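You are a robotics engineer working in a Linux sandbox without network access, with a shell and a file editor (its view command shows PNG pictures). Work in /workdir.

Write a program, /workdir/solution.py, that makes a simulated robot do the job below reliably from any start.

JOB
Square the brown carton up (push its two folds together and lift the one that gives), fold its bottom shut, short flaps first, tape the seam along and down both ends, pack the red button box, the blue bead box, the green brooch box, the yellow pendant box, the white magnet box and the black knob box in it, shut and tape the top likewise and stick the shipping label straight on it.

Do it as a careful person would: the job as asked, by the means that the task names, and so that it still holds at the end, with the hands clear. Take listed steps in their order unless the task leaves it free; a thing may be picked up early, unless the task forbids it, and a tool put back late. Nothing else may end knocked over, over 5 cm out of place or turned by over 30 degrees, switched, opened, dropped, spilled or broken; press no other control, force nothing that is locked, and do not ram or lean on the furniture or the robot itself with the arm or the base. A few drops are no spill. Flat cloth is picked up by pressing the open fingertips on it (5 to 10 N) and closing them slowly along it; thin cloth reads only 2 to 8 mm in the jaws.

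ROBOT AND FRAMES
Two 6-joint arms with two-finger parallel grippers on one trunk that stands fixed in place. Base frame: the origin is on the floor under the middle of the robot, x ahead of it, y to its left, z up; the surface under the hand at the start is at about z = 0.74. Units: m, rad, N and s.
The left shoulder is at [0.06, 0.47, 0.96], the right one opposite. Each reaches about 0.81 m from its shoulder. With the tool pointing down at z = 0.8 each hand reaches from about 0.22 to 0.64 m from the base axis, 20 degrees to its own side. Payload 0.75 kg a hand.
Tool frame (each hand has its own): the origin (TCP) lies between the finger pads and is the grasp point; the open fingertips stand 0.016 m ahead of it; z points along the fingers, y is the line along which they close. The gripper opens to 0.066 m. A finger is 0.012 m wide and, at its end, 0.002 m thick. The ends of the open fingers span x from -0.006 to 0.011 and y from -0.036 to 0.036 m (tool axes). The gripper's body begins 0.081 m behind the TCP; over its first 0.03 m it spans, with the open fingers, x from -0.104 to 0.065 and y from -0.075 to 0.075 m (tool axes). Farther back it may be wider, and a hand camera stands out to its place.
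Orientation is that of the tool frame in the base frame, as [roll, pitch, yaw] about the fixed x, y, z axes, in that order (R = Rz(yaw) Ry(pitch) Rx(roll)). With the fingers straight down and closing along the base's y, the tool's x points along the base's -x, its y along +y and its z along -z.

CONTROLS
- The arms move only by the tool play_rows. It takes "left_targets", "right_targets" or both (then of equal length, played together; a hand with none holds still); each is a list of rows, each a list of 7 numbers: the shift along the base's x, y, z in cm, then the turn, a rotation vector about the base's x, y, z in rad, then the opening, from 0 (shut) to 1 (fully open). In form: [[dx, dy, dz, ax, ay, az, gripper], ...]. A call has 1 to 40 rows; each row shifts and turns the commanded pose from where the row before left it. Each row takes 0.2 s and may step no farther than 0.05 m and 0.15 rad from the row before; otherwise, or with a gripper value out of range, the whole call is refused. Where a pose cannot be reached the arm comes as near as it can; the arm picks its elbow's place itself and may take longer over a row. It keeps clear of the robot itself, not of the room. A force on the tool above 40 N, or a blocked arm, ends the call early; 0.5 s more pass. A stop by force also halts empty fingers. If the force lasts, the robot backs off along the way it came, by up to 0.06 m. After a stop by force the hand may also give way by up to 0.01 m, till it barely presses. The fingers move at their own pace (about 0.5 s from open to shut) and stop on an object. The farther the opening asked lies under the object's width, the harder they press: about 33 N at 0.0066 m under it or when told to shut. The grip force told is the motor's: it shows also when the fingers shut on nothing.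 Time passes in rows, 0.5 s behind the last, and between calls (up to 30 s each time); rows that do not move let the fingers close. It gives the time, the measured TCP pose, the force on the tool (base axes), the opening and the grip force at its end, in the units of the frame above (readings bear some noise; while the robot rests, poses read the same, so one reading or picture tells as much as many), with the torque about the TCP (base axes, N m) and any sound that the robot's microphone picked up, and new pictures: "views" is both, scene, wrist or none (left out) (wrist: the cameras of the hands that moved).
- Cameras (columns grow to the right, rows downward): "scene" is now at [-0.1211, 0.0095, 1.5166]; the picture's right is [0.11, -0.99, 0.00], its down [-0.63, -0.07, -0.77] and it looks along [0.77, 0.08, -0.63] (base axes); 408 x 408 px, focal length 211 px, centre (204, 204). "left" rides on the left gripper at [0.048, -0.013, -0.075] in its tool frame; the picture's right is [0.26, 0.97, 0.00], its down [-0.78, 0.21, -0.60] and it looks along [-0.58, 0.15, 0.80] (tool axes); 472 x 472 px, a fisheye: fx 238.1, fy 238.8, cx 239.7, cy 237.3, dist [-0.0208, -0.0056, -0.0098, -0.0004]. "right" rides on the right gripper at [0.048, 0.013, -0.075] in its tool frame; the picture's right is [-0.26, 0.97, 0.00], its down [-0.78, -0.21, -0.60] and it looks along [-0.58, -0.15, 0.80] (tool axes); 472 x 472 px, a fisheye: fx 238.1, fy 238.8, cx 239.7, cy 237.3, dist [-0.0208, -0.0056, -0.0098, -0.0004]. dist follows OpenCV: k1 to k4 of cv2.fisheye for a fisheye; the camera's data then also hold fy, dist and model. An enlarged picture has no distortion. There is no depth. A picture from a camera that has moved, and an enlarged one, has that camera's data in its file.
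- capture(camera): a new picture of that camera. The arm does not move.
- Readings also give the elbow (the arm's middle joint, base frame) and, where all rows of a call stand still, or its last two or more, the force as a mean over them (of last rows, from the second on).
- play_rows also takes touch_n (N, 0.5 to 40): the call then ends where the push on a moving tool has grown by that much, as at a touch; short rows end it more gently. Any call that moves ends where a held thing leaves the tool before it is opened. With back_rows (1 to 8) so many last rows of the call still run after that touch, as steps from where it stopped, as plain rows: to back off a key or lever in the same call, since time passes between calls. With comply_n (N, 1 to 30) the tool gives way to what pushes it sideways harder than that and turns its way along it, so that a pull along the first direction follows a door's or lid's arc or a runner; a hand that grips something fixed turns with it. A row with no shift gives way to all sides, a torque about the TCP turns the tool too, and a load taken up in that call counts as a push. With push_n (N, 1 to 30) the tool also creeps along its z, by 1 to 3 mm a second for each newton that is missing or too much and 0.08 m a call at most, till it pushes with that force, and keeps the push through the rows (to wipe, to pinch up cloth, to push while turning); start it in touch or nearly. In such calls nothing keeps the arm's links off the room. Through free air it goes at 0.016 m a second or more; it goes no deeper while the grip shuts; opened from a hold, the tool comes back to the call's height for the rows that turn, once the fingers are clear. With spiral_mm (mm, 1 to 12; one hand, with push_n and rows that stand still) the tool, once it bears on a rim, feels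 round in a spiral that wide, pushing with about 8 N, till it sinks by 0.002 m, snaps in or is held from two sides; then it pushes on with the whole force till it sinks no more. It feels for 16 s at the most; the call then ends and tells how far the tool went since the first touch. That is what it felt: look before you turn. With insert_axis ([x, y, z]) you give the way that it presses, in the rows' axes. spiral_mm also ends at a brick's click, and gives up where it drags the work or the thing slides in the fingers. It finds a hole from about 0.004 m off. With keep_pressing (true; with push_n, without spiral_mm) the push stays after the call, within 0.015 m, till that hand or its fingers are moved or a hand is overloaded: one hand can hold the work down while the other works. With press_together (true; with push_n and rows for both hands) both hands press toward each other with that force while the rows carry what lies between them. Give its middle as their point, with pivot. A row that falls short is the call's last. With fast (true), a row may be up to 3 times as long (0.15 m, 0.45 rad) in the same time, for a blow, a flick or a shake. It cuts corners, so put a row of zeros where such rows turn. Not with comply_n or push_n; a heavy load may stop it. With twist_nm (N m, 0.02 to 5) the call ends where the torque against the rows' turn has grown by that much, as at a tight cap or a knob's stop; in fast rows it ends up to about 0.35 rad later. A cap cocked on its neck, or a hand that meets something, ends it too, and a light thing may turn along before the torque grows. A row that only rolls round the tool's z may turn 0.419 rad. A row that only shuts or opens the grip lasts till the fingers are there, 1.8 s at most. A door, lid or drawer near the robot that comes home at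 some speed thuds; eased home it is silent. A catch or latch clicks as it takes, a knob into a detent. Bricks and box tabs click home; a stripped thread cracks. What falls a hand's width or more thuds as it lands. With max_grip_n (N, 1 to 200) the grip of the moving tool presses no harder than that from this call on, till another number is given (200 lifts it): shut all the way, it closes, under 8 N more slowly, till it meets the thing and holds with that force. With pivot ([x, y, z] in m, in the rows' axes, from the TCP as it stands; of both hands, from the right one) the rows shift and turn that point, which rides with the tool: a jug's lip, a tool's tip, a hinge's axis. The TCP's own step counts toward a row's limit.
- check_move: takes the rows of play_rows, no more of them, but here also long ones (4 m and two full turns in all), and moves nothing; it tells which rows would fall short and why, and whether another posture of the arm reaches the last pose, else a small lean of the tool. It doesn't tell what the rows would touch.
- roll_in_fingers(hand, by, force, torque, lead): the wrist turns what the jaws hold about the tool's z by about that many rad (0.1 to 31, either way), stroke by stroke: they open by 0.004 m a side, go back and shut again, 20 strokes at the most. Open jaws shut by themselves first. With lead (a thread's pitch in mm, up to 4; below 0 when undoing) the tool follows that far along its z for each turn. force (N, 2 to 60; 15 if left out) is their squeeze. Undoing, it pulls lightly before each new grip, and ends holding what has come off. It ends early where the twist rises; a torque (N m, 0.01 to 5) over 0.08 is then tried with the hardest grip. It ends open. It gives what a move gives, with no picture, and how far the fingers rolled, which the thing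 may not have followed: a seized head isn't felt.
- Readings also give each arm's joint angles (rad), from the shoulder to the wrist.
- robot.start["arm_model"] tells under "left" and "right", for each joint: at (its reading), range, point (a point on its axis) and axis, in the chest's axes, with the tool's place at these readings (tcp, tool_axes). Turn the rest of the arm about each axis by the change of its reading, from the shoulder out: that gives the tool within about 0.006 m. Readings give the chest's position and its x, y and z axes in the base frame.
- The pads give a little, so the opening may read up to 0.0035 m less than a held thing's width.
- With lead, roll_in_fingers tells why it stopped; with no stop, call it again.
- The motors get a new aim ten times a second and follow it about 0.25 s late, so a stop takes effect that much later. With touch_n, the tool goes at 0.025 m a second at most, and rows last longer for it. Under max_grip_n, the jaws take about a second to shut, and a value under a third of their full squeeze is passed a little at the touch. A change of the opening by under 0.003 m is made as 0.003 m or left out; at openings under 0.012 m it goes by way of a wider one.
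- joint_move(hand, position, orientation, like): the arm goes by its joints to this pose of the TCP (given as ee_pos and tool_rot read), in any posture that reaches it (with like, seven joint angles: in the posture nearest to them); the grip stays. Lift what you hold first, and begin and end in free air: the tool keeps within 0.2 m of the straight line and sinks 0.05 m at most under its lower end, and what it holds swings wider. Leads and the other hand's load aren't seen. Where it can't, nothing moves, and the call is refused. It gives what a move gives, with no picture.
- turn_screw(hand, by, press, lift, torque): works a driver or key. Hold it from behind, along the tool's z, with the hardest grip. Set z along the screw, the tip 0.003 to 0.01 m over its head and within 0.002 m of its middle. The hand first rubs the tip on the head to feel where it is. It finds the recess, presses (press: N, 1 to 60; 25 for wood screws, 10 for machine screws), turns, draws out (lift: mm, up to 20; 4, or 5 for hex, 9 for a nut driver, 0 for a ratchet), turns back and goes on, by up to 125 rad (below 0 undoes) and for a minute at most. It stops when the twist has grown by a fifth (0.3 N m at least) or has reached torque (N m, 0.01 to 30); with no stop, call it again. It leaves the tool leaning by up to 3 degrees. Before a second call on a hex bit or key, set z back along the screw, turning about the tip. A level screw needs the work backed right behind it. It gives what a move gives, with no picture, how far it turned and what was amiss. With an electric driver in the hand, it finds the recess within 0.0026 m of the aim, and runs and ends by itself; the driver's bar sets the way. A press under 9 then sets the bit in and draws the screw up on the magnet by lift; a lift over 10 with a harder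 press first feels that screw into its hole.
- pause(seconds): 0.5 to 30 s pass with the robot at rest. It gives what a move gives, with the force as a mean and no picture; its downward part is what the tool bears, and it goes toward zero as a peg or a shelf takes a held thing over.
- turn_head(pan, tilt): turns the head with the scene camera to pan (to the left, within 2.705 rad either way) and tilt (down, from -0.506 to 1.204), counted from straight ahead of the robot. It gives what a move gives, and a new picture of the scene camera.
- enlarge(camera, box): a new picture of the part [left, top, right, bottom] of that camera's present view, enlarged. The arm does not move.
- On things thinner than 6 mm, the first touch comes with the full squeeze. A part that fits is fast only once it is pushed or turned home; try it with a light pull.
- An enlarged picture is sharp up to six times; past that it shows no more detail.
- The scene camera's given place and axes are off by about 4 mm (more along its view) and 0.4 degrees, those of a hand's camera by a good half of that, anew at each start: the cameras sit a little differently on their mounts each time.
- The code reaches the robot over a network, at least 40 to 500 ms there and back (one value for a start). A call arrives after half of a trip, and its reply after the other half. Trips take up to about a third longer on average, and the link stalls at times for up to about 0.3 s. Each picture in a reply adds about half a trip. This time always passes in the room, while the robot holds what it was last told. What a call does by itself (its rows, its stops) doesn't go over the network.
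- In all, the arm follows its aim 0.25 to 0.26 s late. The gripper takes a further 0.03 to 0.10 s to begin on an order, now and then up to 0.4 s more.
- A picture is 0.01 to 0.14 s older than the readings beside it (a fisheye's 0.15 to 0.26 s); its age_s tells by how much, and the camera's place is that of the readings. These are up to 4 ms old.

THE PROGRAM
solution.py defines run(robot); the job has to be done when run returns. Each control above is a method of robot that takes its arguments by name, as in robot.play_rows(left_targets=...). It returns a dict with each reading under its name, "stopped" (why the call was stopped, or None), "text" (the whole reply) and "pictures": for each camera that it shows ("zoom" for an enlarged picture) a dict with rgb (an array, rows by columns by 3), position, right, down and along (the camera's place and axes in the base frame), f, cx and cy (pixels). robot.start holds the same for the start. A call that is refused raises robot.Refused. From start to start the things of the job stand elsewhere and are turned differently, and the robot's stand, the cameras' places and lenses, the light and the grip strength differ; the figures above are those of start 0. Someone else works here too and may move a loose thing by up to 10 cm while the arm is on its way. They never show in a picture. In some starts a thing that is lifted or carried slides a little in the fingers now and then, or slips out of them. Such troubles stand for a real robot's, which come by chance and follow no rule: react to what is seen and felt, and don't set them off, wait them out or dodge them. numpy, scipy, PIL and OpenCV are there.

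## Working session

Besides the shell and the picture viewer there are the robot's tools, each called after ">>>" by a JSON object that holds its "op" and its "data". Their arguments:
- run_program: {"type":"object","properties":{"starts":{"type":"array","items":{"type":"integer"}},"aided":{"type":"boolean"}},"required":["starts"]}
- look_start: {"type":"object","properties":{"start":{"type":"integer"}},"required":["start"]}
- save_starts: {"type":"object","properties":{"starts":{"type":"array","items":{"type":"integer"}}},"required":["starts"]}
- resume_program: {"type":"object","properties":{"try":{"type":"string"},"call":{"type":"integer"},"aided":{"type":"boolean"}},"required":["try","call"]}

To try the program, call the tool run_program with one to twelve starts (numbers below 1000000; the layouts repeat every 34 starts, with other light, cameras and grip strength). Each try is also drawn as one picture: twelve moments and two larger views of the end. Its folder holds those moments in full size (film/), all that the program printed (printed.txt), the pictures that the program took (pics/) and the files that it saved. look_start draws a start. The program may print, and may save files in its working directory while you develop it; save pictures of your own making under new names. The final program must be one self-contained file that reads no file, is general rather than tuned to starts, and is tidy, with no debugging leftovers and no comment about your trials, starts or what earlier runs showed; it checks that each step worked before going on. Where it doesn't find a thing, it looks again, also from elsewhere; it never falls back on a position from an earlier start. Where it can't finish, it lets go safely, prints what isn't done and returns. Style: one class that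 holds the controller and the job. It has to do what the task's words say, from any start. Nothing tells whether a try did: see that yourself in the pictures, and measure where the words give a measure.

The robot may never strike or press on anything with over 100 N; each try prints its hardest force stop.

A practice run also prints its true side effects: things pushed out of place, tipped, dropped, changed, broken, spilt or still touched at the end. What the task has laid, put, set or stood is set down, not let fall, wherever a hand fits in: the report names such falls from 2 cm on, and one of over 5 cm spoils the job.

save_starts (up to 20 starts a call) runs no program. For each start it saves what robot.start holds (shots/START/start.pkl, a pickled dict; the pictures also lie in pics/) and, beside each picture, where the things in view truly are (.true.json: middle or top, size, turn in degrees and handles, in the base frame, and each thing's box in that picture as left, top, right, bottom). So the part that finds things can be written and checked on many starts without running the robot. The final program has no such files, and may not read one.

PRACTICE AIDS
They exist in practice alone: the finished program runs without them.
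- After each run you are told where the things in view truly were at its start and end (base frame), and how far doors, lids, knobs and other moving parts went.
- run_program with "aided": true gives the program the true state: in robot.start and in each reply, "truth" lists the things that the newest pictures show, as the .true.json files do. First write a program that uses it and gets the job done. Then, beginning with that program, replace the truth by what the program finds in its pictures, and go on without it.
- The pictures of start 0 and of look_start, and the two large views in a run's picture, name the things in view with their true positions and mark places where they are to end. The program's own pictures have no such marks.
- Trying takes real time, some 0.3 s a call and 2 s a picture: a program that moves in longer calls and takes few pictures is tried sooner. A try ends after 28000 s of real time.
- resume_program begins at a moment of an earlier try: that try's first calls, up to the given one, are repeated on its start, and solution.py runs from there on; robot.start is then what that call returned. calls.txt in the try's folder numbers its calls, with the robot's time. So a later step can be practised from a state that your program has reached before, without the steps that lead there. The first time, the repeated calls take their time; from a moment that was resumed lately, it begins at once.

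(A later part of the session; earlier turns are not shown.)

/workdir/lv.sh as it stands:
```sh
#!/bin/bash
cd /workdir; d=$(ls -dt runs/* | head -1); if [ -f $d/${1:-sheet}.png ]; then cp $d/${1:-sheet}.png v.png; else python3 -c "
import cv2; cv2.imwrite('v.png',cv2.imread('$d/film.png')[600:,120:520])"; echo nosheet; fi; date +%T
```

>>> {"op": "resume_program", "data": {"try": "048_start4", "call": 158, "aided": true}}

```text
start 4: the program ran to its end; ended at 191 s after 32 calls; force stops 0; side effects: tape gun is still touched; carton back bottom is still touched; carton front bottom is still touched; picture: runs/050_start4/film.png
truly, at the start (base frame, m): red button box middle [0.395, 0.397, 0.769], turned -87.0 degrees; brown carton inside top [0.423, 0.1, 0.818], turned -90.0 degrees; blue bead box middle [0.395, 0.303, 0.769], turned -94.0 degrees; green brooch box middle [0.485, 0.397, 0.769], turned -89.0 degrees; yellow pendant box middle [0.485, 0.303, 0.769], turned -87.0 degrees; white magnet box middle [0.575, 0.397, 0.769], turned -94.0 degrees; black knob box middle [0.575, 0.303, 0.769], turned -89.0 degrees; shipping label middle [0.5, -0.407, 0.827], turned -90.0 degrees; brown carton back bottom flap middle [0.379, -0.05, 0.751], turned to 0.0 degrees (shut 90.0, open 0.0); brown carton front bottom flap middle [0.379, 0.1, 0.742], turned to 0.0 degrees (shut 90.0, open 0.0); brown carton left bottom flap middle [0.383, 0.13, 0.748], turned to 0.0 degrees (shut 90.0, open 0.0); brown carton back wall middle [0.466, -0.05, 0.751], turned to 178.0 degrees (shut 90.0, open 0.0); brown carton left wall middle [0.465, 0.13, 0.748], turned to 2.0 degrees (shut 90.0, open 0.0); brown carton back top flap middle [0.552,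 -0.05, 0.751], turned to 0.0 degrees (shut 90.0, open 0.0); brown carton front top flap middle [0.552, 0.1, 0.742], turned to 0.0 degrees (shut 90.0, open 0.0); brown carton left top flap middle [0.548, 0.13, 0.748], turned to 0.0 degrees (shut 90.0, open 0.0)
truly, at the end (base frame, m): brown carton middle [0.346, 0.049, 0.864], turned -38.0 degrees; red button box middle [0.395, 0.397, 0.769], turned -87.0 degrees; brown carton inside top [0.393, 0.109, 0.906], turned -38.0 degrees; blue bead box middle [0.395, 0.303, 0.769], turned -94.0 degrees; green brooch box middle [0.485, 0.397, 0.769], turned -89.0 degrees; yellow pendant box middle [0.485, 0.303, 0.769], turned -87.0 degrees; white magnet box middle [0.575, 0.397, 0.769], turned -94.0 degrees; black knob box middle [0.575, 0.303, 0.769], turned -89.0 degrees; shipping label middle [0.5, -0.407, 0.827], turned -90.0 degrees; brown carton left bottom flap middle [0.341, 0.149, 0.909], turned to 89.6 degrees (shut 90.0, open 0.0); brown carton front bottom flap middle [0.37, 0.079, 0.916], turned to 85.3 degrees (shut 90.0, open 0.0); brown carton back bottom flap middle [0.422, 0.136, 0.914], turned to 87.4 degrees (shut 90.0, open 0.0); red tape gun middle [0.479, 0.049, 1.058], turned -46.0 degrees; brown carton left wall middle [0.312, 0.173, 0.864], turned to 87.7 degrees (shut 90.0, open 0.0); brown carton right bottom flap middle [0.451, 0.066, 0.909], turned to 89.6 degrees (shut 90.0, open 0.0); brown carton back wall middle [0.446, 0.166, 0.864], turned to 92.3 degrees (shut 90.0, open 0.0)
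truly, parts that move: brown carton back bottom flap turns from 90 (shut) to 0 (open) degrees: 0 at the start, 0 to 90.1 on the way, 87.4 at the end; brown carton front bottom flap turns from 90 (shut) to 0 (open) degrees: 0 at the start, 0 to 89.2 on the way, 85.3 at the end; brown carton left bottom flap turns from 90 (shut) to 0 (open) degrees: 0 at the start, 0 to 89.8 on the way, 89.6 at the end; brown carton back wall turns from 90 (shut) to 0 (open) degrees: 178 at the start, 90.1 to 178 on the way, 92.3 at the end; brown carton left wall turns from 90 (shut) to 0 (open) degrees: 2 at the start, 2 to 89.9 on the way, 87.7 at the end; brown carton back top flap turns from 90 (shut) to 0 (open) degrees: 0 at the start, 0 to 0 on the way, 0 at the end; brown carton front top flap turns from 90 (shut) to 0 (open) degrees: 0 at the start, 0 to 0 on the way, 0 at the end; brown carton left top flap turns from 90 (shut) to 0 (open) degrees: 0 at the start, 0 to 0 on the way, 0 at the end
   gun in tool [ 42. -14.  11.] [-41.   3. -34.] beta 28.1 yaw -0.2
t172 r[ 589   -6 1035] e[  1   5 -14] r1.4 F[-13  -8  -8] w21.8/33
t174 r[ 592  -10 1035] e[  4   1 -14] r1.2 F[21 14 -4] w21.8/33
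t175 r[ 579    0 1016] e[ 13  -5 -33] r3.0 F[ 3  2 -1] w21.8/32
   STOP ['stopped in row 5 (right hand): the arm was blocked; the commanded pose is now the measured']
      dq [0. 0. 0. 0. 0. 0.] T [-0.06, 0.0, 0.08]
   gun in tool [ 43. -15.  10.] [-40.   3. -34.] beta 28.2 yaw -0.4
t178 r[ 566   -1 1032] e[  9 -12 -17] r2.7 F[17  6 -4] w21.8/33
      dq [ 19. -10. -23.  13.   8.  38.] T [-0.44, -0.46, 0.12]
   gun in tool [ 41. -15.  10.] [-41.   4. -34.] beta 28.3 yaw -1.0
t180 r[ 561    3 1033] e[ 12 -13 -16] r3.3 F[17  6 -3] w21.8/33
      dq [ 22. -12. -17.  15.  11.  51.] T [-0.59, -0.47, 0.12]
   gun in tool [ 41. -15.  10.] [-41.   5. -34.] beta 28.5 yaw -1.9
t181 r[ 561    5 1054] e[ 12 -12 -15] r2.9 F[  4  -3 -10] w22.2/33
   STOP ['heard: rip']
      dq [ 23. -12. -14.   5.   6.  54.] T [-0.26, -0.83, -0.12]
   gun in tool [ 41. -16.  10.] [-40.   6. -34.] beta 28.2 yaw -3.3
t183 r[ 560    6 1073] e[ 11 -11 -16] r3.2 F[-2 -9 -9] w22.2/33
   STOP ['heard: rip']
      dq [ 21. -11. -21.   1.  11.  65.] T [-0.3, -0.81, -0.07]
   gun in tool [ 41. -16.  10.] [-40.   6. -34.] beta 28.4 yaw -3.4
t184 r[ 564    4 1086] e[ 11  -9 -23] r2.5 F[ -7 -10  -8] w22.2/33
   STOP ['heard: rip']
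      dq [ 19. -13. -37.  -3.  17.  50.] T [-0.05, -0.61, -0.03]
   gun in tool [ 42. -16.   9.] [-40.   6. -34.] beta 28.1 yaw -3.2
t187 r[ 550   12 1084] e[ 15 -15 -13] r4.1 F[18  6 -1] w22.9/33
      dq [ 26.  -5. -22.  19.  13.  62.] T [-0.62, -0.59, 0.15]
   gun in tool [ 41. -18.  11.] [-40.   9. -33.] beta 28.7 yaw -6.0
t191 r[ 460   77 1088] e[ 24 -19 -16] r5.9 F[  3 -12  -8] w26.3/33
      dq [ 41.  -2. -35.  29.  11.  78.] T [-0.73, -1.11, 0.19]
   gun in tool [ 36. -27.   8.] [-40.  17. -30.] beta 26.3 yaw -17.1
    C[0.346, 0.048, 0.864] yaw-38.0 tilt90 bbf=87 bw=92 fbf=85 in[0.394, 0.109, 0.906] -38.0 lbf=90 lw=88 rbf=90
```

```bash
cd /workdir && ./lv.sh; tail -1 $(ls -dt runs/* | head -1)/calls.txt
```

```text
15:01:14
190 191.1 s enlarge
```

View /workdir/v.png

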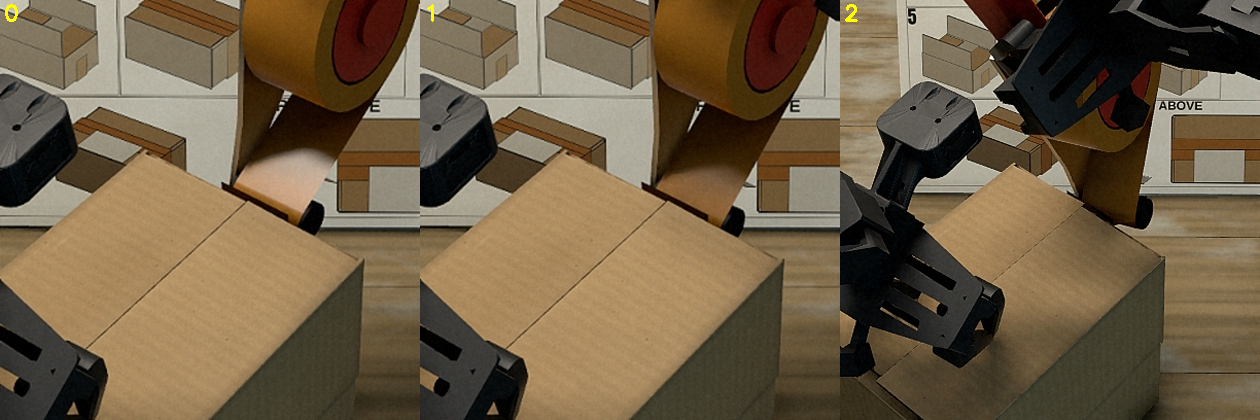

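```bash
cd /workdir && ls dev runs | head -150
```

```text
dev:
body.py
cal.py
calib.py
e1.py
e10.py
e11.py
e12.py
e13.py
e14.py
e15.py
e16.py
e17.py
e18.py
e19.py
e2.py
e20.py
e21.py
e22.py
e23.py
e24.py
e25.py
e3.py
e4.py
e5.py
e6.py
e7.py
e8.py
e9.py
fitcal.py
fold.py
fr.py
fr2.py
gv.py
kin.py
lib.py
mkposes.py
mock.py
poses.py
rect.py
selposes.py
sq.py
x10.npy
x14.npy
x16.npy
x2.npy
x4.npy

runs:
002_start1
003_start1
005_start4
006_start4
007_start14
007_start4
008_start4
009_start4
010_start4
011_start4
012_start4
013_start4
014_start4
015_start4
016_start4
017_start4
018_start4
019_start4
020_start4
021_start4
022_start4
023_start4
024_start4
025_start4
026_start4
027_start4
028_start4
029_start4
030_start4
031_start4
032_start4
033_start4
034_start4
035_start4
036_start4
037_start16
037_start4
037_start6
038_start10
038_start16
038_start4
039_start10
039_start14
039_start16
039_start2
039_start4
040_start4
041_start4
042_start4
043_start4
044_start4
045_start4
046_start4
047_start10
047_start16
047_start4
048_start4
049_start4
050_start4
```

```bash
cd /workdir && cat dev/lib.py
```

```text
import numpy as np, cv2, pickle, json
from scipy.spatial.transform import Rotation as Rot
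np.set_printoptions(precision=4, suppress=True, linewidth=160)
D=np.pi/180
def Rx(a): c,s=np.cos(a),np.sin(a); return np.array([[1,0,0],[0,c,-s],[0,s,c]])
def Ry(a): c,s=np.cos(a),np.sin(a); return np.array([[c,0,s],[0,1,0],[-s,0,c]])
def Rz(a): c,s=np.cos(a),np.sin(a); return np.array([[c,-s,0],[s,c,0],[0,0,1]])
def V(*a): return np.array(a,float)
def unit(v): v=np.asarray(v,float); return v/np.linalg.norm(v)
def rv(R): return Rot.from_matrix(R).as_rotvec()
def mat(v): return Rot.from_rotvec(v).as_matrix()
def frame(z,y=None,x=None):
    z=unit(z)
    if y is not None:
        x=unit(np.cross(y,z)); y=np.cross(z,x)
    else:
        y=unit(np.cross(z,x)); x=np.cross(y,z)
    return np.c_[x,y,z]
DOWN=np.diag([-1.,1,-1])
def aim(az,tilt,roll=0):
    """tool leaning by tilt (deg) from straight down toward azimuth az; camera below/near side at roll 0"""
    return Rz(az*D)@Ry(np.pi-tilt*D)@Rz(roll*D)
SH={'left':V(.06,.47,.96),'right':V(.06,-.47,.96)}
SG={'left':-1,'right':1}
OFF={h:np.zeros(6) for h in SH}; SHIFT={h:np.zeros(3) for h in SH}
LO=V(-3.054,-1.815,0.035,-3.054,-1.8326,-3.054);HI=V(3.054,1.2217,3.1067,3.054,2.199,3.054)
def fk(h,q):
    s=SG[h]; R=Rz(s*q[0])@Ry(q[1]); e=SH[h]+R@V(.0596,0,.3); R=R@Ry(q[2]); w=e+R@V(0,0,.3)
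    R=R@Rz(s*q[3])@Ry(q[4])@Rz(s*q[5]); return w+.2*R[:,2],R,e,w
def ik(h,p,R,flip=False):
    s=SG[h]; w=p-.2*R[:,2]-SH[h]; a=np.arctan2(w[1],w[0]); r=np.hypot(w[0],w[1]); d=np.hypot(r,w[2])
    L1=np.hypot(.0596,.3);L2=.3;b=np.arctan2(.0596,.3)
    c=(d*d-L1*L1-L2*L2)/(2*L1*L2)
    if abs(c)>1: return None
    e=np.arccos(c); q2=np.arctan2(r,w[2])-np.arctan2(L2*np.sin(e),L1+L2*np.cos(e))-b; q3=e+b
    M=(Rz(a)@Ry(q2+q3)).T@R
    q5=np.arccos(np.clip(M[2,2],-1,1)); q4=np.arctan2(M[1,2],M[0,2]); q6=np.arctan2(M[2,1],-M[2,0])
    if flip: q5=-q5; q4=(q4+2*np.pi)%(2*np.pi)-np.pi; q6=(q6+2*np.pi)%(2*np.pi)-np.pi
    return V(s*a,q2,q3,s*q4,q5,s*q6)
def okq(q): return q is not None and np.all(q>LO) and np.all(q<HI)
def project(c,P):
    d=np.atleast_2d(P)-c['position']; x=d@c['right'];y=d@c['down'];z=d@c['along']
    if c.get('model')=='fisheye':
        r=np.hypot(x,y)+1e-12;t=np.arctan2(r,z);k=c['dist'];td=t*(1+k[0]*t**2+k[1]*t**4+k[2]*t**6+k[3]*t**8)
        return np.c_[c['cx']+c['f']*td*x/r,c['cy']+c['fy']*td*y/r]
    return np.c_[c['cx']+c['f']*x/z,c['cy']+c['f']*y/z]
def ray(c,u,v):
    return unit(c['along']+(u-c['cx'])/c['f']*np.array(c['right'])+(v-c['cy'])/c['f']*np.array(c['down']))
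def onz(c,u,v,z):
    d=ray(c,u,v); return c['position']+d*(z-c['position'][2])/d[2]
def iknear(h,p,R,q0):
    best=None
    for f in (False,True):
        q=ik(h,p,R,f)
        if q is None: return None
        for j in (3,5): q[j]+=2*np.pi*np.round((q0[j]-q[j])/(2*np.pi))
        if best is None or np.abs(q-q0).sum()<np.abs(best-q0).sum(): best=q
    return best
def told(h,q):
    p,R=fk(h,q-OFF[h])[:2]; return p-SHIFT[h],R
PLAY=V(.003,.012,.008,.003,.004,.002)
LOAD={h:0 for h in SH}
def servo(h,q,d):
    p,R,e,w=fk(h,q); s=SG[h]; y=Rz(s*q[0])[:,1]; R3=Rz(s*q[0])@Ry(q[1]+q[2])
    ax=np.array([V(0,0,0),y,y,s*R3[:,2],(R3@Rz(s*q[3]))[:,1],s*R[:,2]]); t=lambda r: ax@V(-r[1],r[0],0)
    te=t(e-SH[h])*V(0,1,0,0,0,0); tw=t(w-e)*V(0,1,1,0,0,0)
    G=25.4*te+17.8*tw+t(R@V(-.15,0,1.1)); tg=LOAD[h]*(te+tw+t(R@V(.04,-.018,.235)))
    return q+d*(V(.0037,.0084,.0062,.0027,.0046,.0042)+V(0,.0013,.0006,.0027,.0005,0)*np.abs(G+4*tg))-V(0,.0024,.0011,.0066,.0025,.068)*G-V(0,.0173,.0087,.11,.038,.54)*tg
class Ctl:
    def __init__(s,robot):
        s.robot=robot; s.r=robot.start; s.T={}; s.n=0; s.cam={}; s.ims=[]
        s.p={};s.R={};s.g={};s.q={};s.dir={};s.cmd={}
        for h in SH:
            s.sync(h); s.g[h]=min(1,s.r[h+'_grip_width']/.066); 
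            if s.g[h]>.98: s.g[h]=1
            if s.r[h+'_grasp_force']>3: s.g[h]=0
        s.take(s.r)
    def pos(s,h): return fk(h,s.qm(h))[0]
    def rot(s,h): return fk(h,s.qm(h))[1]
    def calibrate(s,x,convert=True):
        for h,e in(('left',x[6:21]),('right',x[21:36])):
            OFF[h]=np.array(e[:6]); SHIFT[h]=np.array(e[6:9]); SH[h]=SH[h]+SHIFT[h]
            if convert: s.q[h]=s.q[h]+OFF[h]; s.p[h],s.R[h]=fk(h,s.q[h])[:2]
    def F(s,h): return np.array(s.r[h+'_ft_force'])
    def qm(s,h): return iknear(h,s.r[h+'_ee_pos']+SHIFT[h],Rot.from_euler('xyz',s.r[h+'_tool_rot']).as_matrix(),np.array(s.r[h+'_joint angles'])[[0,1,3,4,5,6]])+OFF[h]
    def sync(s,h):
        s.p[h]=s.pos(h); s.R[h]=s.rot(h); s.q[h]=s.qm(h); s.dir[h]=np.zeros(6); s.cmd[h]=told(h,servo(h,s.q[h],0))
    def take(s,r):
        if 'left_ee_pos' in r: s.r=r
        for t in r.get('truth') or []: s.T[t['name'].replace('brown carton ','')]=t
        for k,v in (r.get('pictures') or {}).items(): s.cam[k]=v
        return r
    def dump(s,f='ctl.pkl'): pickle.dump((s.p,s.R,s.g,s.q,s.dir,s.cmd,s.T),open(f,'wb'))
    def go(s,left=None,right=None,step=.025,turn=.1,n=None,hold=0,say=True,free=True,joint=False,fix=0,**kw):
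        W={h:(list(w) if isinstance(w,list) else [w]) for h,w in(('left',left),('right',right)) if w is not None}
        m=max(len(w) for w in W.values()); N=np.ones(m,int); Q={}
        for h,w in W.items():
            w+= [(None,None,None)]*(m-len(w)); p,R,g,q=s.p[h],s.R[h],s.g[h],s.q[h]; Q[h]=[]
            for i,(p1,R1,g1) in enumerate(w):
                p1=p if p1 is None else np.asarray(p1,float); R1=R if R1 is None else R1; g1=g if g1 is None else g1
                w[i]=(p1,R1,g1); L=np.linalg.norm(p1-p); A=np.linalg.norm(rv(R1@R.T))
                if joint:
                    q1=ik(h,p1,R1,joint=='flip'); assert okq(q1),(h,p1,q1)
                    F=[fk(h,q+(q1-q)*t) for t in np.linspace(0,1,21)]; q=q1; Q[h].append(q1)
                    L=20*max(np.linalg.norm(a[0]-b[0]) for a,b in zip(F,F[1:])); A=20*max(np.linalg.norm(rv(a[1]@b[1].T)) for a,b in zip(F,F[1:]))
                N[i]=max(N[i],np.ceil(L/step-1e-6),np.ceil(A/turn-1e-6),n or 1); p,R=p1,R1
        rows={};track={}
        for h,w in W.items():
            p,R,g,q,d,(cp,cR)=s.p[h],s.R[h],s.g[h],s.q[h],s.dir[h],s.cmd[h]; rows[h]=[];track[h]=[]
            for i,((p1,R1,g1),k) in enumerate(zip(w,N)):
                om=rv(R1@R.T); qa=q
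                for t in np.arange(1,k+1)/k:
                    q1=qa+(Q[h][i]-qa)*t if joint else iknear(h,p+(p1-p)*t,mat(om*t)@R,q)
                    assert okq(q1),(h,p+(p1-p)*t,q1)
                    d=np.clip(d+(q1-q)/.002,-1,1); q=q1
                    a,B=told(h,servo(h,q,d)); gg=float(np.clip(g+(g1-g)*t,0,1))
                    dp=a-cp; dw=rv(B@cR.T); dp*=min(1,.0495/(np.linalg.norm(dp)+1e-9)); dw*=min(1,.148/(np.linalg.norm(dw)+1e-9))
                    cp=cp+dp;cR=mat(dw)@cR
                    rows[h].append([*map(float,dp*100),*map(float,dw),gg]); track[h].append((q,d,(cp,cR),gg))
                p,R,g=p1,R1,g1
            rows[h]+=[[0]*6+[rows[h][-1][6]]]*hold; track[h]+=[track[h][-1]]*hold
        tot=int(N.sum())+hold
        for a in range(0,tot,40):
            r=s.take(s.robot.play_rows(**{h+'_targets':x[a:a+40] for h,x in rows.items()},**kw))
            for h in rows:
                s.q[h],s.dir[h],s.cmd[h],s.g[h]=track[h][min(a+40,tot)-1]; s.p[h],s.R[h]=fk(h,s.q[h])[:2]
            if r['stopped']: break
        if say:
            extra=[l for l in r['text'].split('\n') if not l.startswith(('left_','right_','chest','head','time_s')) and 'joints allow' not in l]
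            print(f"t{r['time_s']:.0f}",*[f"{h[0]}{np.round(s.pos(h)*1000).astype(int)} e{np.round((s.pos(h)-s.p[h])*1000).astype(int)} r{np.linalg.norm(rv(s.rot(h)@s.R[h].T))/D:.1f} F{np.round(s.F(h)).astype(int)}"+(f" w{r[h+'_grip_width']*1000:.1f}/{r[h+'_grasp_force']:.0f}" if s.g[h]<.99 else '') for h in rows])
            extra=[l[:90] for l in extra if not l.startswith("stops so far")]
            if r["stopped"] or extra: print("   STOP",extra)
        elif "heard" in r["text"] or r["stopped"]: print("   ",[l[:90] for l in r["text"].split("\n") if "heard" in l],r["stopped"])
        for h in rows:
            if r['stopped']: s.sync(h)
            elif free is True or free==h:
                s.cmd[h]=told(h,servo(h,s.qm(h),s.dir[h])); s.q[h]=s.qm(h)
        if fix and not r['stopped']:
            bad=[h for h in rows if np.linalg.norm(s.pos(h)-s.p[h])>.002]
            if bad: return s.go(**{h:(None,None,None) for h in bad},fix=fix-1,say=say,hold=1)
        return r
    def one(s,h,w,**kw): return s.go(**{h:w},**kw)
    def shot(s,cam='scene'):
        s.take(s.robot.capture(camera=cam)); im=s.cam[cam]['rgb']; s.ims.append(im); return s.cam[cam]
    def zoom(s,P,half,cam='scene',keep=True):
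        if cam=='scene' and cam not in s.cam: s.shot(); s.ims.pop()
        c=s.cam.get('scene')
        if cam!='scene':
            c=dict(model='fisheye',f=238.1,fy=238.8,cx=239.7,cy=237.3,dist=[-0.0208,-0.0056,-0.0098,-0.0004],rgb=np.zeros((472,1))); h=cam; R=s.rot(h); sg=1 if h=='left' else -1
            c['position']=s.pos(h)+R@V(.048,-.013*sg,-.075); c['right']=R@V(.26*sg,.97,0); c['down']=R@V(-.78,.21*sg,-.6); c['along']=R@V(-.58,.15*sg,.8)
        u,v=project(c,P)[0]; W=c['rgb'].shape[0]
        k=half/np.linalg.norm(np.asarray(P)-c['position'])*c['f']; k=min(k,W/2)
        u=np.clip(u,k,W-k); v=np.clip(v,k,W-k)
        s.take(s.robot.enlarge(camera=cam,box=[int(u-k),int(v-k),int(u-k)+int(2*k),int(v-k)+int(2*k)]))
        if keep: s.ims.append(s.cam['zoom']['rgb'])
        return s.cam['zoom']
    def sheet(s,name='sheet',cols=3,size=450):
        if not s.ims: return
        a=[cv2.resize(np.ascontiguousarray(i[...,::-1]),(size,size),interpolation=cv2.INTER_CUBIC) for i in s.ims]
        for i,x in enumerate(a): cv2.putText(x,str(i),(4,20),0,.7,(0,255,255),2)
        cols=min(cols,len(a))
        while len(a)%cols: a.append(a[0]*0)
        cv2.imwrite(name+'.png',np.vstack([np.hstack(a[i:i+cols]) for i in range(0,len(a),cols)])); s.ims=[]
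    def state(s):
        t=s.take(s.robot.capture(camera='scene')).get('truth') or []
        o=[]
        for x in t:
            n=x['name']
            if n=='brown carton': o.append(f"C{x['centre']} yaw{x['yaw']} tilt{x.get('tilt')}")
            elif 'now' in x: o.append(''.join(w[0] for w in n.split()[2:])+f"={x['now']:.0f}")
            elif 'inside' in n: o.append(f"in{x['top']} {x['yaw']}")
        print('   ',' '.join(sorted(o)))
    def carton(s):
        t=s.T['inside']; y=t['yaw']*D; return np.array(t['top'])+.042*V(-np.sin(y),np.cos(y),0)
def run(robot):
    import faulthandler,sys
    faulthandler.dump_traceback_later(globals().get('LIMIT',600),exit=True,file=open('hang.txt','w'))
    c=Ctl(robot)
    try: main(c)
    finally: faulthandler.cancel_dump_traceback_later(); c.dump(); c.sheet(cols=getattr(c,'cols',3),size=getattr(c,'size',420))
def resume(c,run,x=None,convert=False):
    c.p,c.R,c.g,c.q,c.dir,c.cmd,T=pickle.load(open(f'/workdir/runs/{run}/ctl.pkl','rb')); c.T={**T,**c.T}
    if x is not None: c.calibrate(np.load(f'/workdir/dev/x{x}.npy'),convert)
def lookat(h,cam,target,roll_hint=V(0,0,1)):
    """tool pose that puts the wrist camera at cam looking at target (fingers' side up in the picture)"""
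    sg=1 if h=='left' else -1
    a=unit(target-cam); dn=unit(roll_hint-a*(a@roll_hint)); W=np.c_[np.cross(dn,a),dn,a]
    A=unit(V(-.58,.15*sg,.8)); r=unit(V(.26*sg,.97,0)); r=unit(r-A*(A@r)); C=np.c_[r,np.cross(A,r),A]
    R=W@C.T; return cam-R@V(.048,-.013*sg,-.075),R
```

```bash
cd /workdir && cat dev/sq.py dev/fold.py
```

```text
UP=V(0,0,1)
def tipw(P,R,g=1):
    """waypoint that puts the leading corner of the fingertips at P"""
    return (P-R@V(-.006,0,.016),R,g)
def go2(c,L,**k): return c.go(left=[x[0] for x in L],right=[x[1] for x in L],**k)
def slide(c,M,yaw,M2,yaw2):
    def at(M,yaw,z):
        u=V(-np.sin(yaw*D),np.cos(yaw*D),0); P=V(M[0],M[1],z)
        return tipw(P+.11*u,aim(yaw-90,20)),tipw(P-.11*u,aim(yaw+90,20))
    go2(c,[at(M,yaw,.85)],say=False); go2(c,[at(M,yaw,.775)],fix=1,say=False)
    go2(c,[at(M,yaw,.746)],free=False,step=.01,say=False); go2(c,[at(M2,yaw2,.746)],free=False,step=.008,n=4,say=False)
    go2(c,[at(M2,yaw2,.79)],step=.01,say=False)
def open5(c):
    x=.465
    RL=aim(-90,15); RR=aim(90,15)
    c.go(left=(V(x,.222,.85),RL,1),right=(V(x,-.166,.85),RR,1),say=False)
    c.go(left=(V(x,.222,.785),RL,1),right=(V(x,-.166,.785),RR,1),fix=1,say=False)
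    c.go(left=(V(x,.222,.758),RL,1),right=(V(x,-.166,.759),RR,1),free=False,step=.01,say=False)
    c.go(left=(V(x,.208,.758),RL,1),right=(V(x,-.148,.759),RR,1),step=.005,free=False,say=False)
    for a in (10,30):
        t=a*D
        c.go(right=(V(x,-.005-.142*np.cos(t),.757+.142*np.sin(t)),aim(90,15+a/3),1),left=(V(x,.208+a*.00005,.758),aim(-90,15+min(a,60)/3),1),step=.008,free=False,say=False)
def square(c,C,yaw,goal,top=150):
    u=V(-np.sin(yaw*D),np.cos(yaw*D),0)
    A0=V(C[0],C[1],.745)-.105*u
    def at(th,over,dz=0,back=0):
        psi=45*D*np.clip((th-60)/90,0,1); t=np.pi-th*D+psi
        w=np.cos(t)*u+np.sin(t)*UP; f=np.cos(psi)*u+np.sin(psi)*UP
        B=.21*f; Cc=.15*w
        k=np.clip((th-30)/60,0,1); A=A0*(1-k)+k*(V(*goal,.745)-.105*u)
        d=unit(B-Cc); lean=15+30*np.clip(th/90,0,1)
        return tipw(A+B-d*over/2+UP*dz,aim(yaw-90,lean)),tipw(A+Cc+d*over/2+UP*dz,aim(yaw+90,lean))
    for seq in ((45,60),(75,),(90,),(105,),(120,),(135,),(top,),(135,120),(105,90)):
        go2(c,[at(a,.025 if seq[0]<=seq[-1] else .012) for a in seq],free=False,step=.012); c.state()
        if seq[-1] in (120,top): c.zoom(V(.43,0.02,.85),.28)
    go2(c,[at(90,-.06,.01)],free=False,step=.012); c.state(); c.zoom(V(.43,0.02,.85),.28)
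def turn(c,M,yaw,a0,a1,M2,yaw2=None,g=.55,half=.109,top=.9,lean=42):
    """two-hand squeeze on the end walls, roll about the long axis from a0 to a1 (hand angles)"""
    yaw2=yaw if yaw2 is None else yaw2
    def at(M,yaw,a,o):
        Z=Rz(yaw*D); u=Z@V(0,1,0)
        return tipw(M+u*(half-o/2),Z@Ry(a*D)@aim(-90,lean),g),tipw(M-u*(half-o/2),Z@Ry(a*D)@aim(90,lean),g)
    u=Rz(yaw*D)@V(0,1,0)
    go2(c,[at(M,yaw,a0,-.04)],fix=1,say=False); over=.02
    for i in range(3):
        go2(c,[at(M,yaw,a0,over)],free=False,step=.008,hold=1)
        d=(c.pos('left')-c.p['left']-c.pos('right')+c.p['right'])@u
        if d>.015: break
        over+=.02-d
    H=V(M[0],M[1],top); H2=V(M2[0],M2[1],top)
    go2(c,[at(H,yaw,a0,over)]+[at(H+(H2-H)*t,yaw+(yaw2-yaw)*t,a0+(a1-a0)*t,over) for t in(.25,.5,.75,1)],free=False,step=.015,turn=.08); c.state()
    go2(c,[at(M2,yaw2,a1,over)],free=False,step=.01); c.state()
    go2(c,[at(M2,yaw2,a1,-.02)],free=False,step=.01,say=False); c.state()
def stand(c,h,M,F,M2,yaw2,lean=15,off=.04):
    """M tube centre lying, F centre of the upper flap; pinch it and stand the tube at M2"""
    s=SG[h]; G=F+V(-.008,-s*off,0); R0=Ry(-90*D)@aim(90*s,lean)
    c.one(h,(G-.07*R0[:,2]+V(0,0,.05),R0,.6),joint=True,say=False)
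    c.one(h,(G-.05*R0[:,2],R0,.6),fix=1,say=False); c.one(h,(G,R0,.6),fix=1)
    c.one(h,(None,None,0),hold=4,free=False); c.state()
    W=[]
    for t in np.linspace(0,1,7)[1:]:
        Q=Rz(yaw2*t*D)@Ry(95*D*t); Mt=M+(M2-M)*t; Mt[2]=.74+.075*np.cos(t*np.pi/2)+.123*np.sin(t*np.pi/2)+.025*min(1,3*t)
        W.append((Mt+Q@(G-M),Q@R0,0))
    c.one(h,W,step=.015,turn=.08); c.state(); c.zoom(M2,.25)
    Q=Rz(yaw2*D)@Ry(90*D); P=V(M2[0],M2[1],.861)+Q@(G-M)
    c.one(h,(P,Q@R0,0),step=.008,free=False); c.one(h,(None,None,.6),hold=3,free=False,say=False)
    c.one(h,(P-.06*(Q@R0)[:,2],None,.6),say=False); c.state(); c.zoom(M2,.25)
import os; MOCK=os.getcwd()=="/tmp/mock"
def axes(phi): return V(np.cos(phi*D),np.sin(phi*D),0),V(np.sin(phi*D),-np.cos(phi*D),0)
def tip(P,R,g): return (P-.016*R[:,2],R,g)
def where(c,C=None,phi=None):
    if MOCK and C is not None: return C,phi
    c.state(); t=c.T['brown carton']; phi=t['yaw']+180; return V(*t['centre'][:2],0)+.0765*axes(phi)[1],phi
def short(c,h,C,phi,zh):
    s=-SG[h]; u,v=axes(phi); H=C+s*.103*u+zh*UP
    def at(a,r=.05,out=0):
        t=a*D; lean=45-15*np.clip((a-60)/60,0,1)
        d=np.cos(t)*UP-s*np.sin(t)*u; o=s*np.cos(t)*u+np.sin(t)*UP
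        return tip(H+.005*v+r*d+o*(.004+out),aim(phi+90+90*s,lean),1)
    c.one(h,at(0,.11,.04),joint=True,say=False); c.one(h,at(0,.05,.025),fix=1,say=False)
    for seq in((0,15,30,45),(60,75),(90,105),(120,135),(120,105,90,60,30)):
        c.one(h,[at(a) for a in seq],free=False,step=.012); c.state()
    c.one(h,at(0,.11,.06),say=False)
def pinch(c,h,C,phi,zh):
    s=-SG[h]; u,v=axes(phi); R=aim(phi+90+90*s,30); G=C+.075*v+s*.04*u+(zh+.05)*UP
    c.one(h,(G-.07*R[:,2],R,.6),joint=True,say=False,fix=1); c.one(h,(G,R,.6),fix=1,say=False)
    c.one(h,(None,None,0),hold=4,free=False)
def unpinch(c,h):
    c.one(h,(None,None,.6),hold=3,free=False,say=False); c.one(h,(c.p[h]-.07*c.R[h][:,2],None,.6),say=False)
def carry(c,h,C,phi,C2,phi2):
    p,R=c.p[h],c.R[h]; W=[]
    for t in np.linspace(0,1,6):
        Q=Rz((phi2-phi)*t*D); W.append((C+(C2-C)*t+Q@(p-C)+.015*UP,Q@R,0))
    c.one(h,W+[(W[-1][0]-.015*UP,None,0)],step=.015,turn=.08,free=False)
def longs(c,C,phi,zh):
    u,v=axes(phi)
    def at(a,r=.052,out=0):
        t=a*D; w=[]
        for s,R in((1,aim(phi+135,47)),(-1,aim(phi-55,45))):
            d=np.cos(t)*UP-s*np.sin(t)*v; o=s*np.cos(t)*v+np.sin(t)*UP
            w.append(tip(C+.005*s*u+zh*UP+s*.073*v+r*d+o*(.004+out),R,0))
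        return w
    a=at(10,.11,.03); c.go(left=a[0],right=a[1],joint=True,say=False); go2(c,[at(10,.055,.02)],fix=1,say=False)
    go2(c,[at(a,.055-.014*a/90) for a in (15,30,45,60,75,90)]+[at(90,.041,-.008)],free=False,step=.012,hold=6); c.state()
    go2(c,[at(75,.045),at(55,.05),at(35,.06,.02)],free=False,step=.012,say=False)
    RL=aim(phi+180,30); P=C+(zh+.004)*UP+.07*u
    c.go(right=(c.p['right']-.1*v+.05*UP,None,0),left=[(c.p["left"]+.03*UP,None,0),(c.p["left"]+.04*UP,aim(phi+135,25),0),tip(P+.08*UP,RL,1)],say=False); C,phi=where(c,C,phi); c.zoom(C+.92*UP,.2)
    u,v=axes(phi); RL=aim(phi+180,30); P=C+(zh+.004)*UP+.07*u
    c.go(left=tip(P+.06*UP,RL,1),fix=1,say=False)
    c.go(left=tip(P-.012*UP,RL,1),free=False,step=.008); c.state(); c.zoom(C+.92*UP,.2)
def gunpose(c):
    c.take(c.robot.capture(camera='scene')); t=c.T['red tape gun']; R=c.rot('right'); p=c.pos('right')
    a=np.array(t['centre']); b=np.array(t['handles'][0])
    print('   gun',a,b,t['yaw'],t['tilt'],'in tool',R.T@(a-p),R.T@(b-p)); return t
def gunin(c):
    """gun axes and roller in the right tool's frame, from the truth"""
    if MOCK: G=Ry(-MB*D); a,b=G@V(.04,-.018,-.008),G@V(-.054,0,-.008)
    else:
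        c.take(c.robot.capture(camera='right')); c.take(c.robot.capture(camera='scene')); t=c.T['red tape gun']; R=c.rot('right'); p=c.pos('right')
        a=R.T@(np.array(t['centre'])-p); b=R.T@(np.array(t['handles'][0])-p)
    d=a-b; be=np.arctan2(d[2],d[0]); ya=np.arcsin(d[1]/np.linalg.norm(d))+10.25*D
    print('   gun in tool',np.round(a*1000),np.round(b*1000),'beta %.1f yaw %.1f'%(be/D,ya/D))
    G=Ry(-be)@np.diag([1.,-1,-1]); return G,a+G@V(.141,-.051,0)
def gunat(gun,C,phi,s,z,lam,lat=0):
    u,v=axes(phi); gx=-np.cos(lam*D)*UP-np.sin(lam*D)*u; W=np.c_[gx,np.cross(-v,gx),-v]; R=W@gun[0].T
    return (C+s*u+lat*v+z*UP-R@gun[1],R,0)
MB=27
def getgun(c,lean=22):
    H=V(.41,-.278,.781)+V(.056,0,0); R=aim(0,lean,180)
    c.go(right=(H-.05*R[:,2],R,.7),fix=1,say=False); c.go(right=(H+V(0,0,-.011),R,.7),fix=1,step=.012)
    c.go(right=(None,None,0),hold=4,free=False); gunin(c); LOAD["right"]=1
    c.go(right=[(H+V(0,0,.08),R,0),(H+V(.02,.02,.22),aim(45,45,-80),0),(H+V(.04,.08,.33),aim(50,65,0),0)],joint=True,step=.035,turn=.14); return gunin(c)
```

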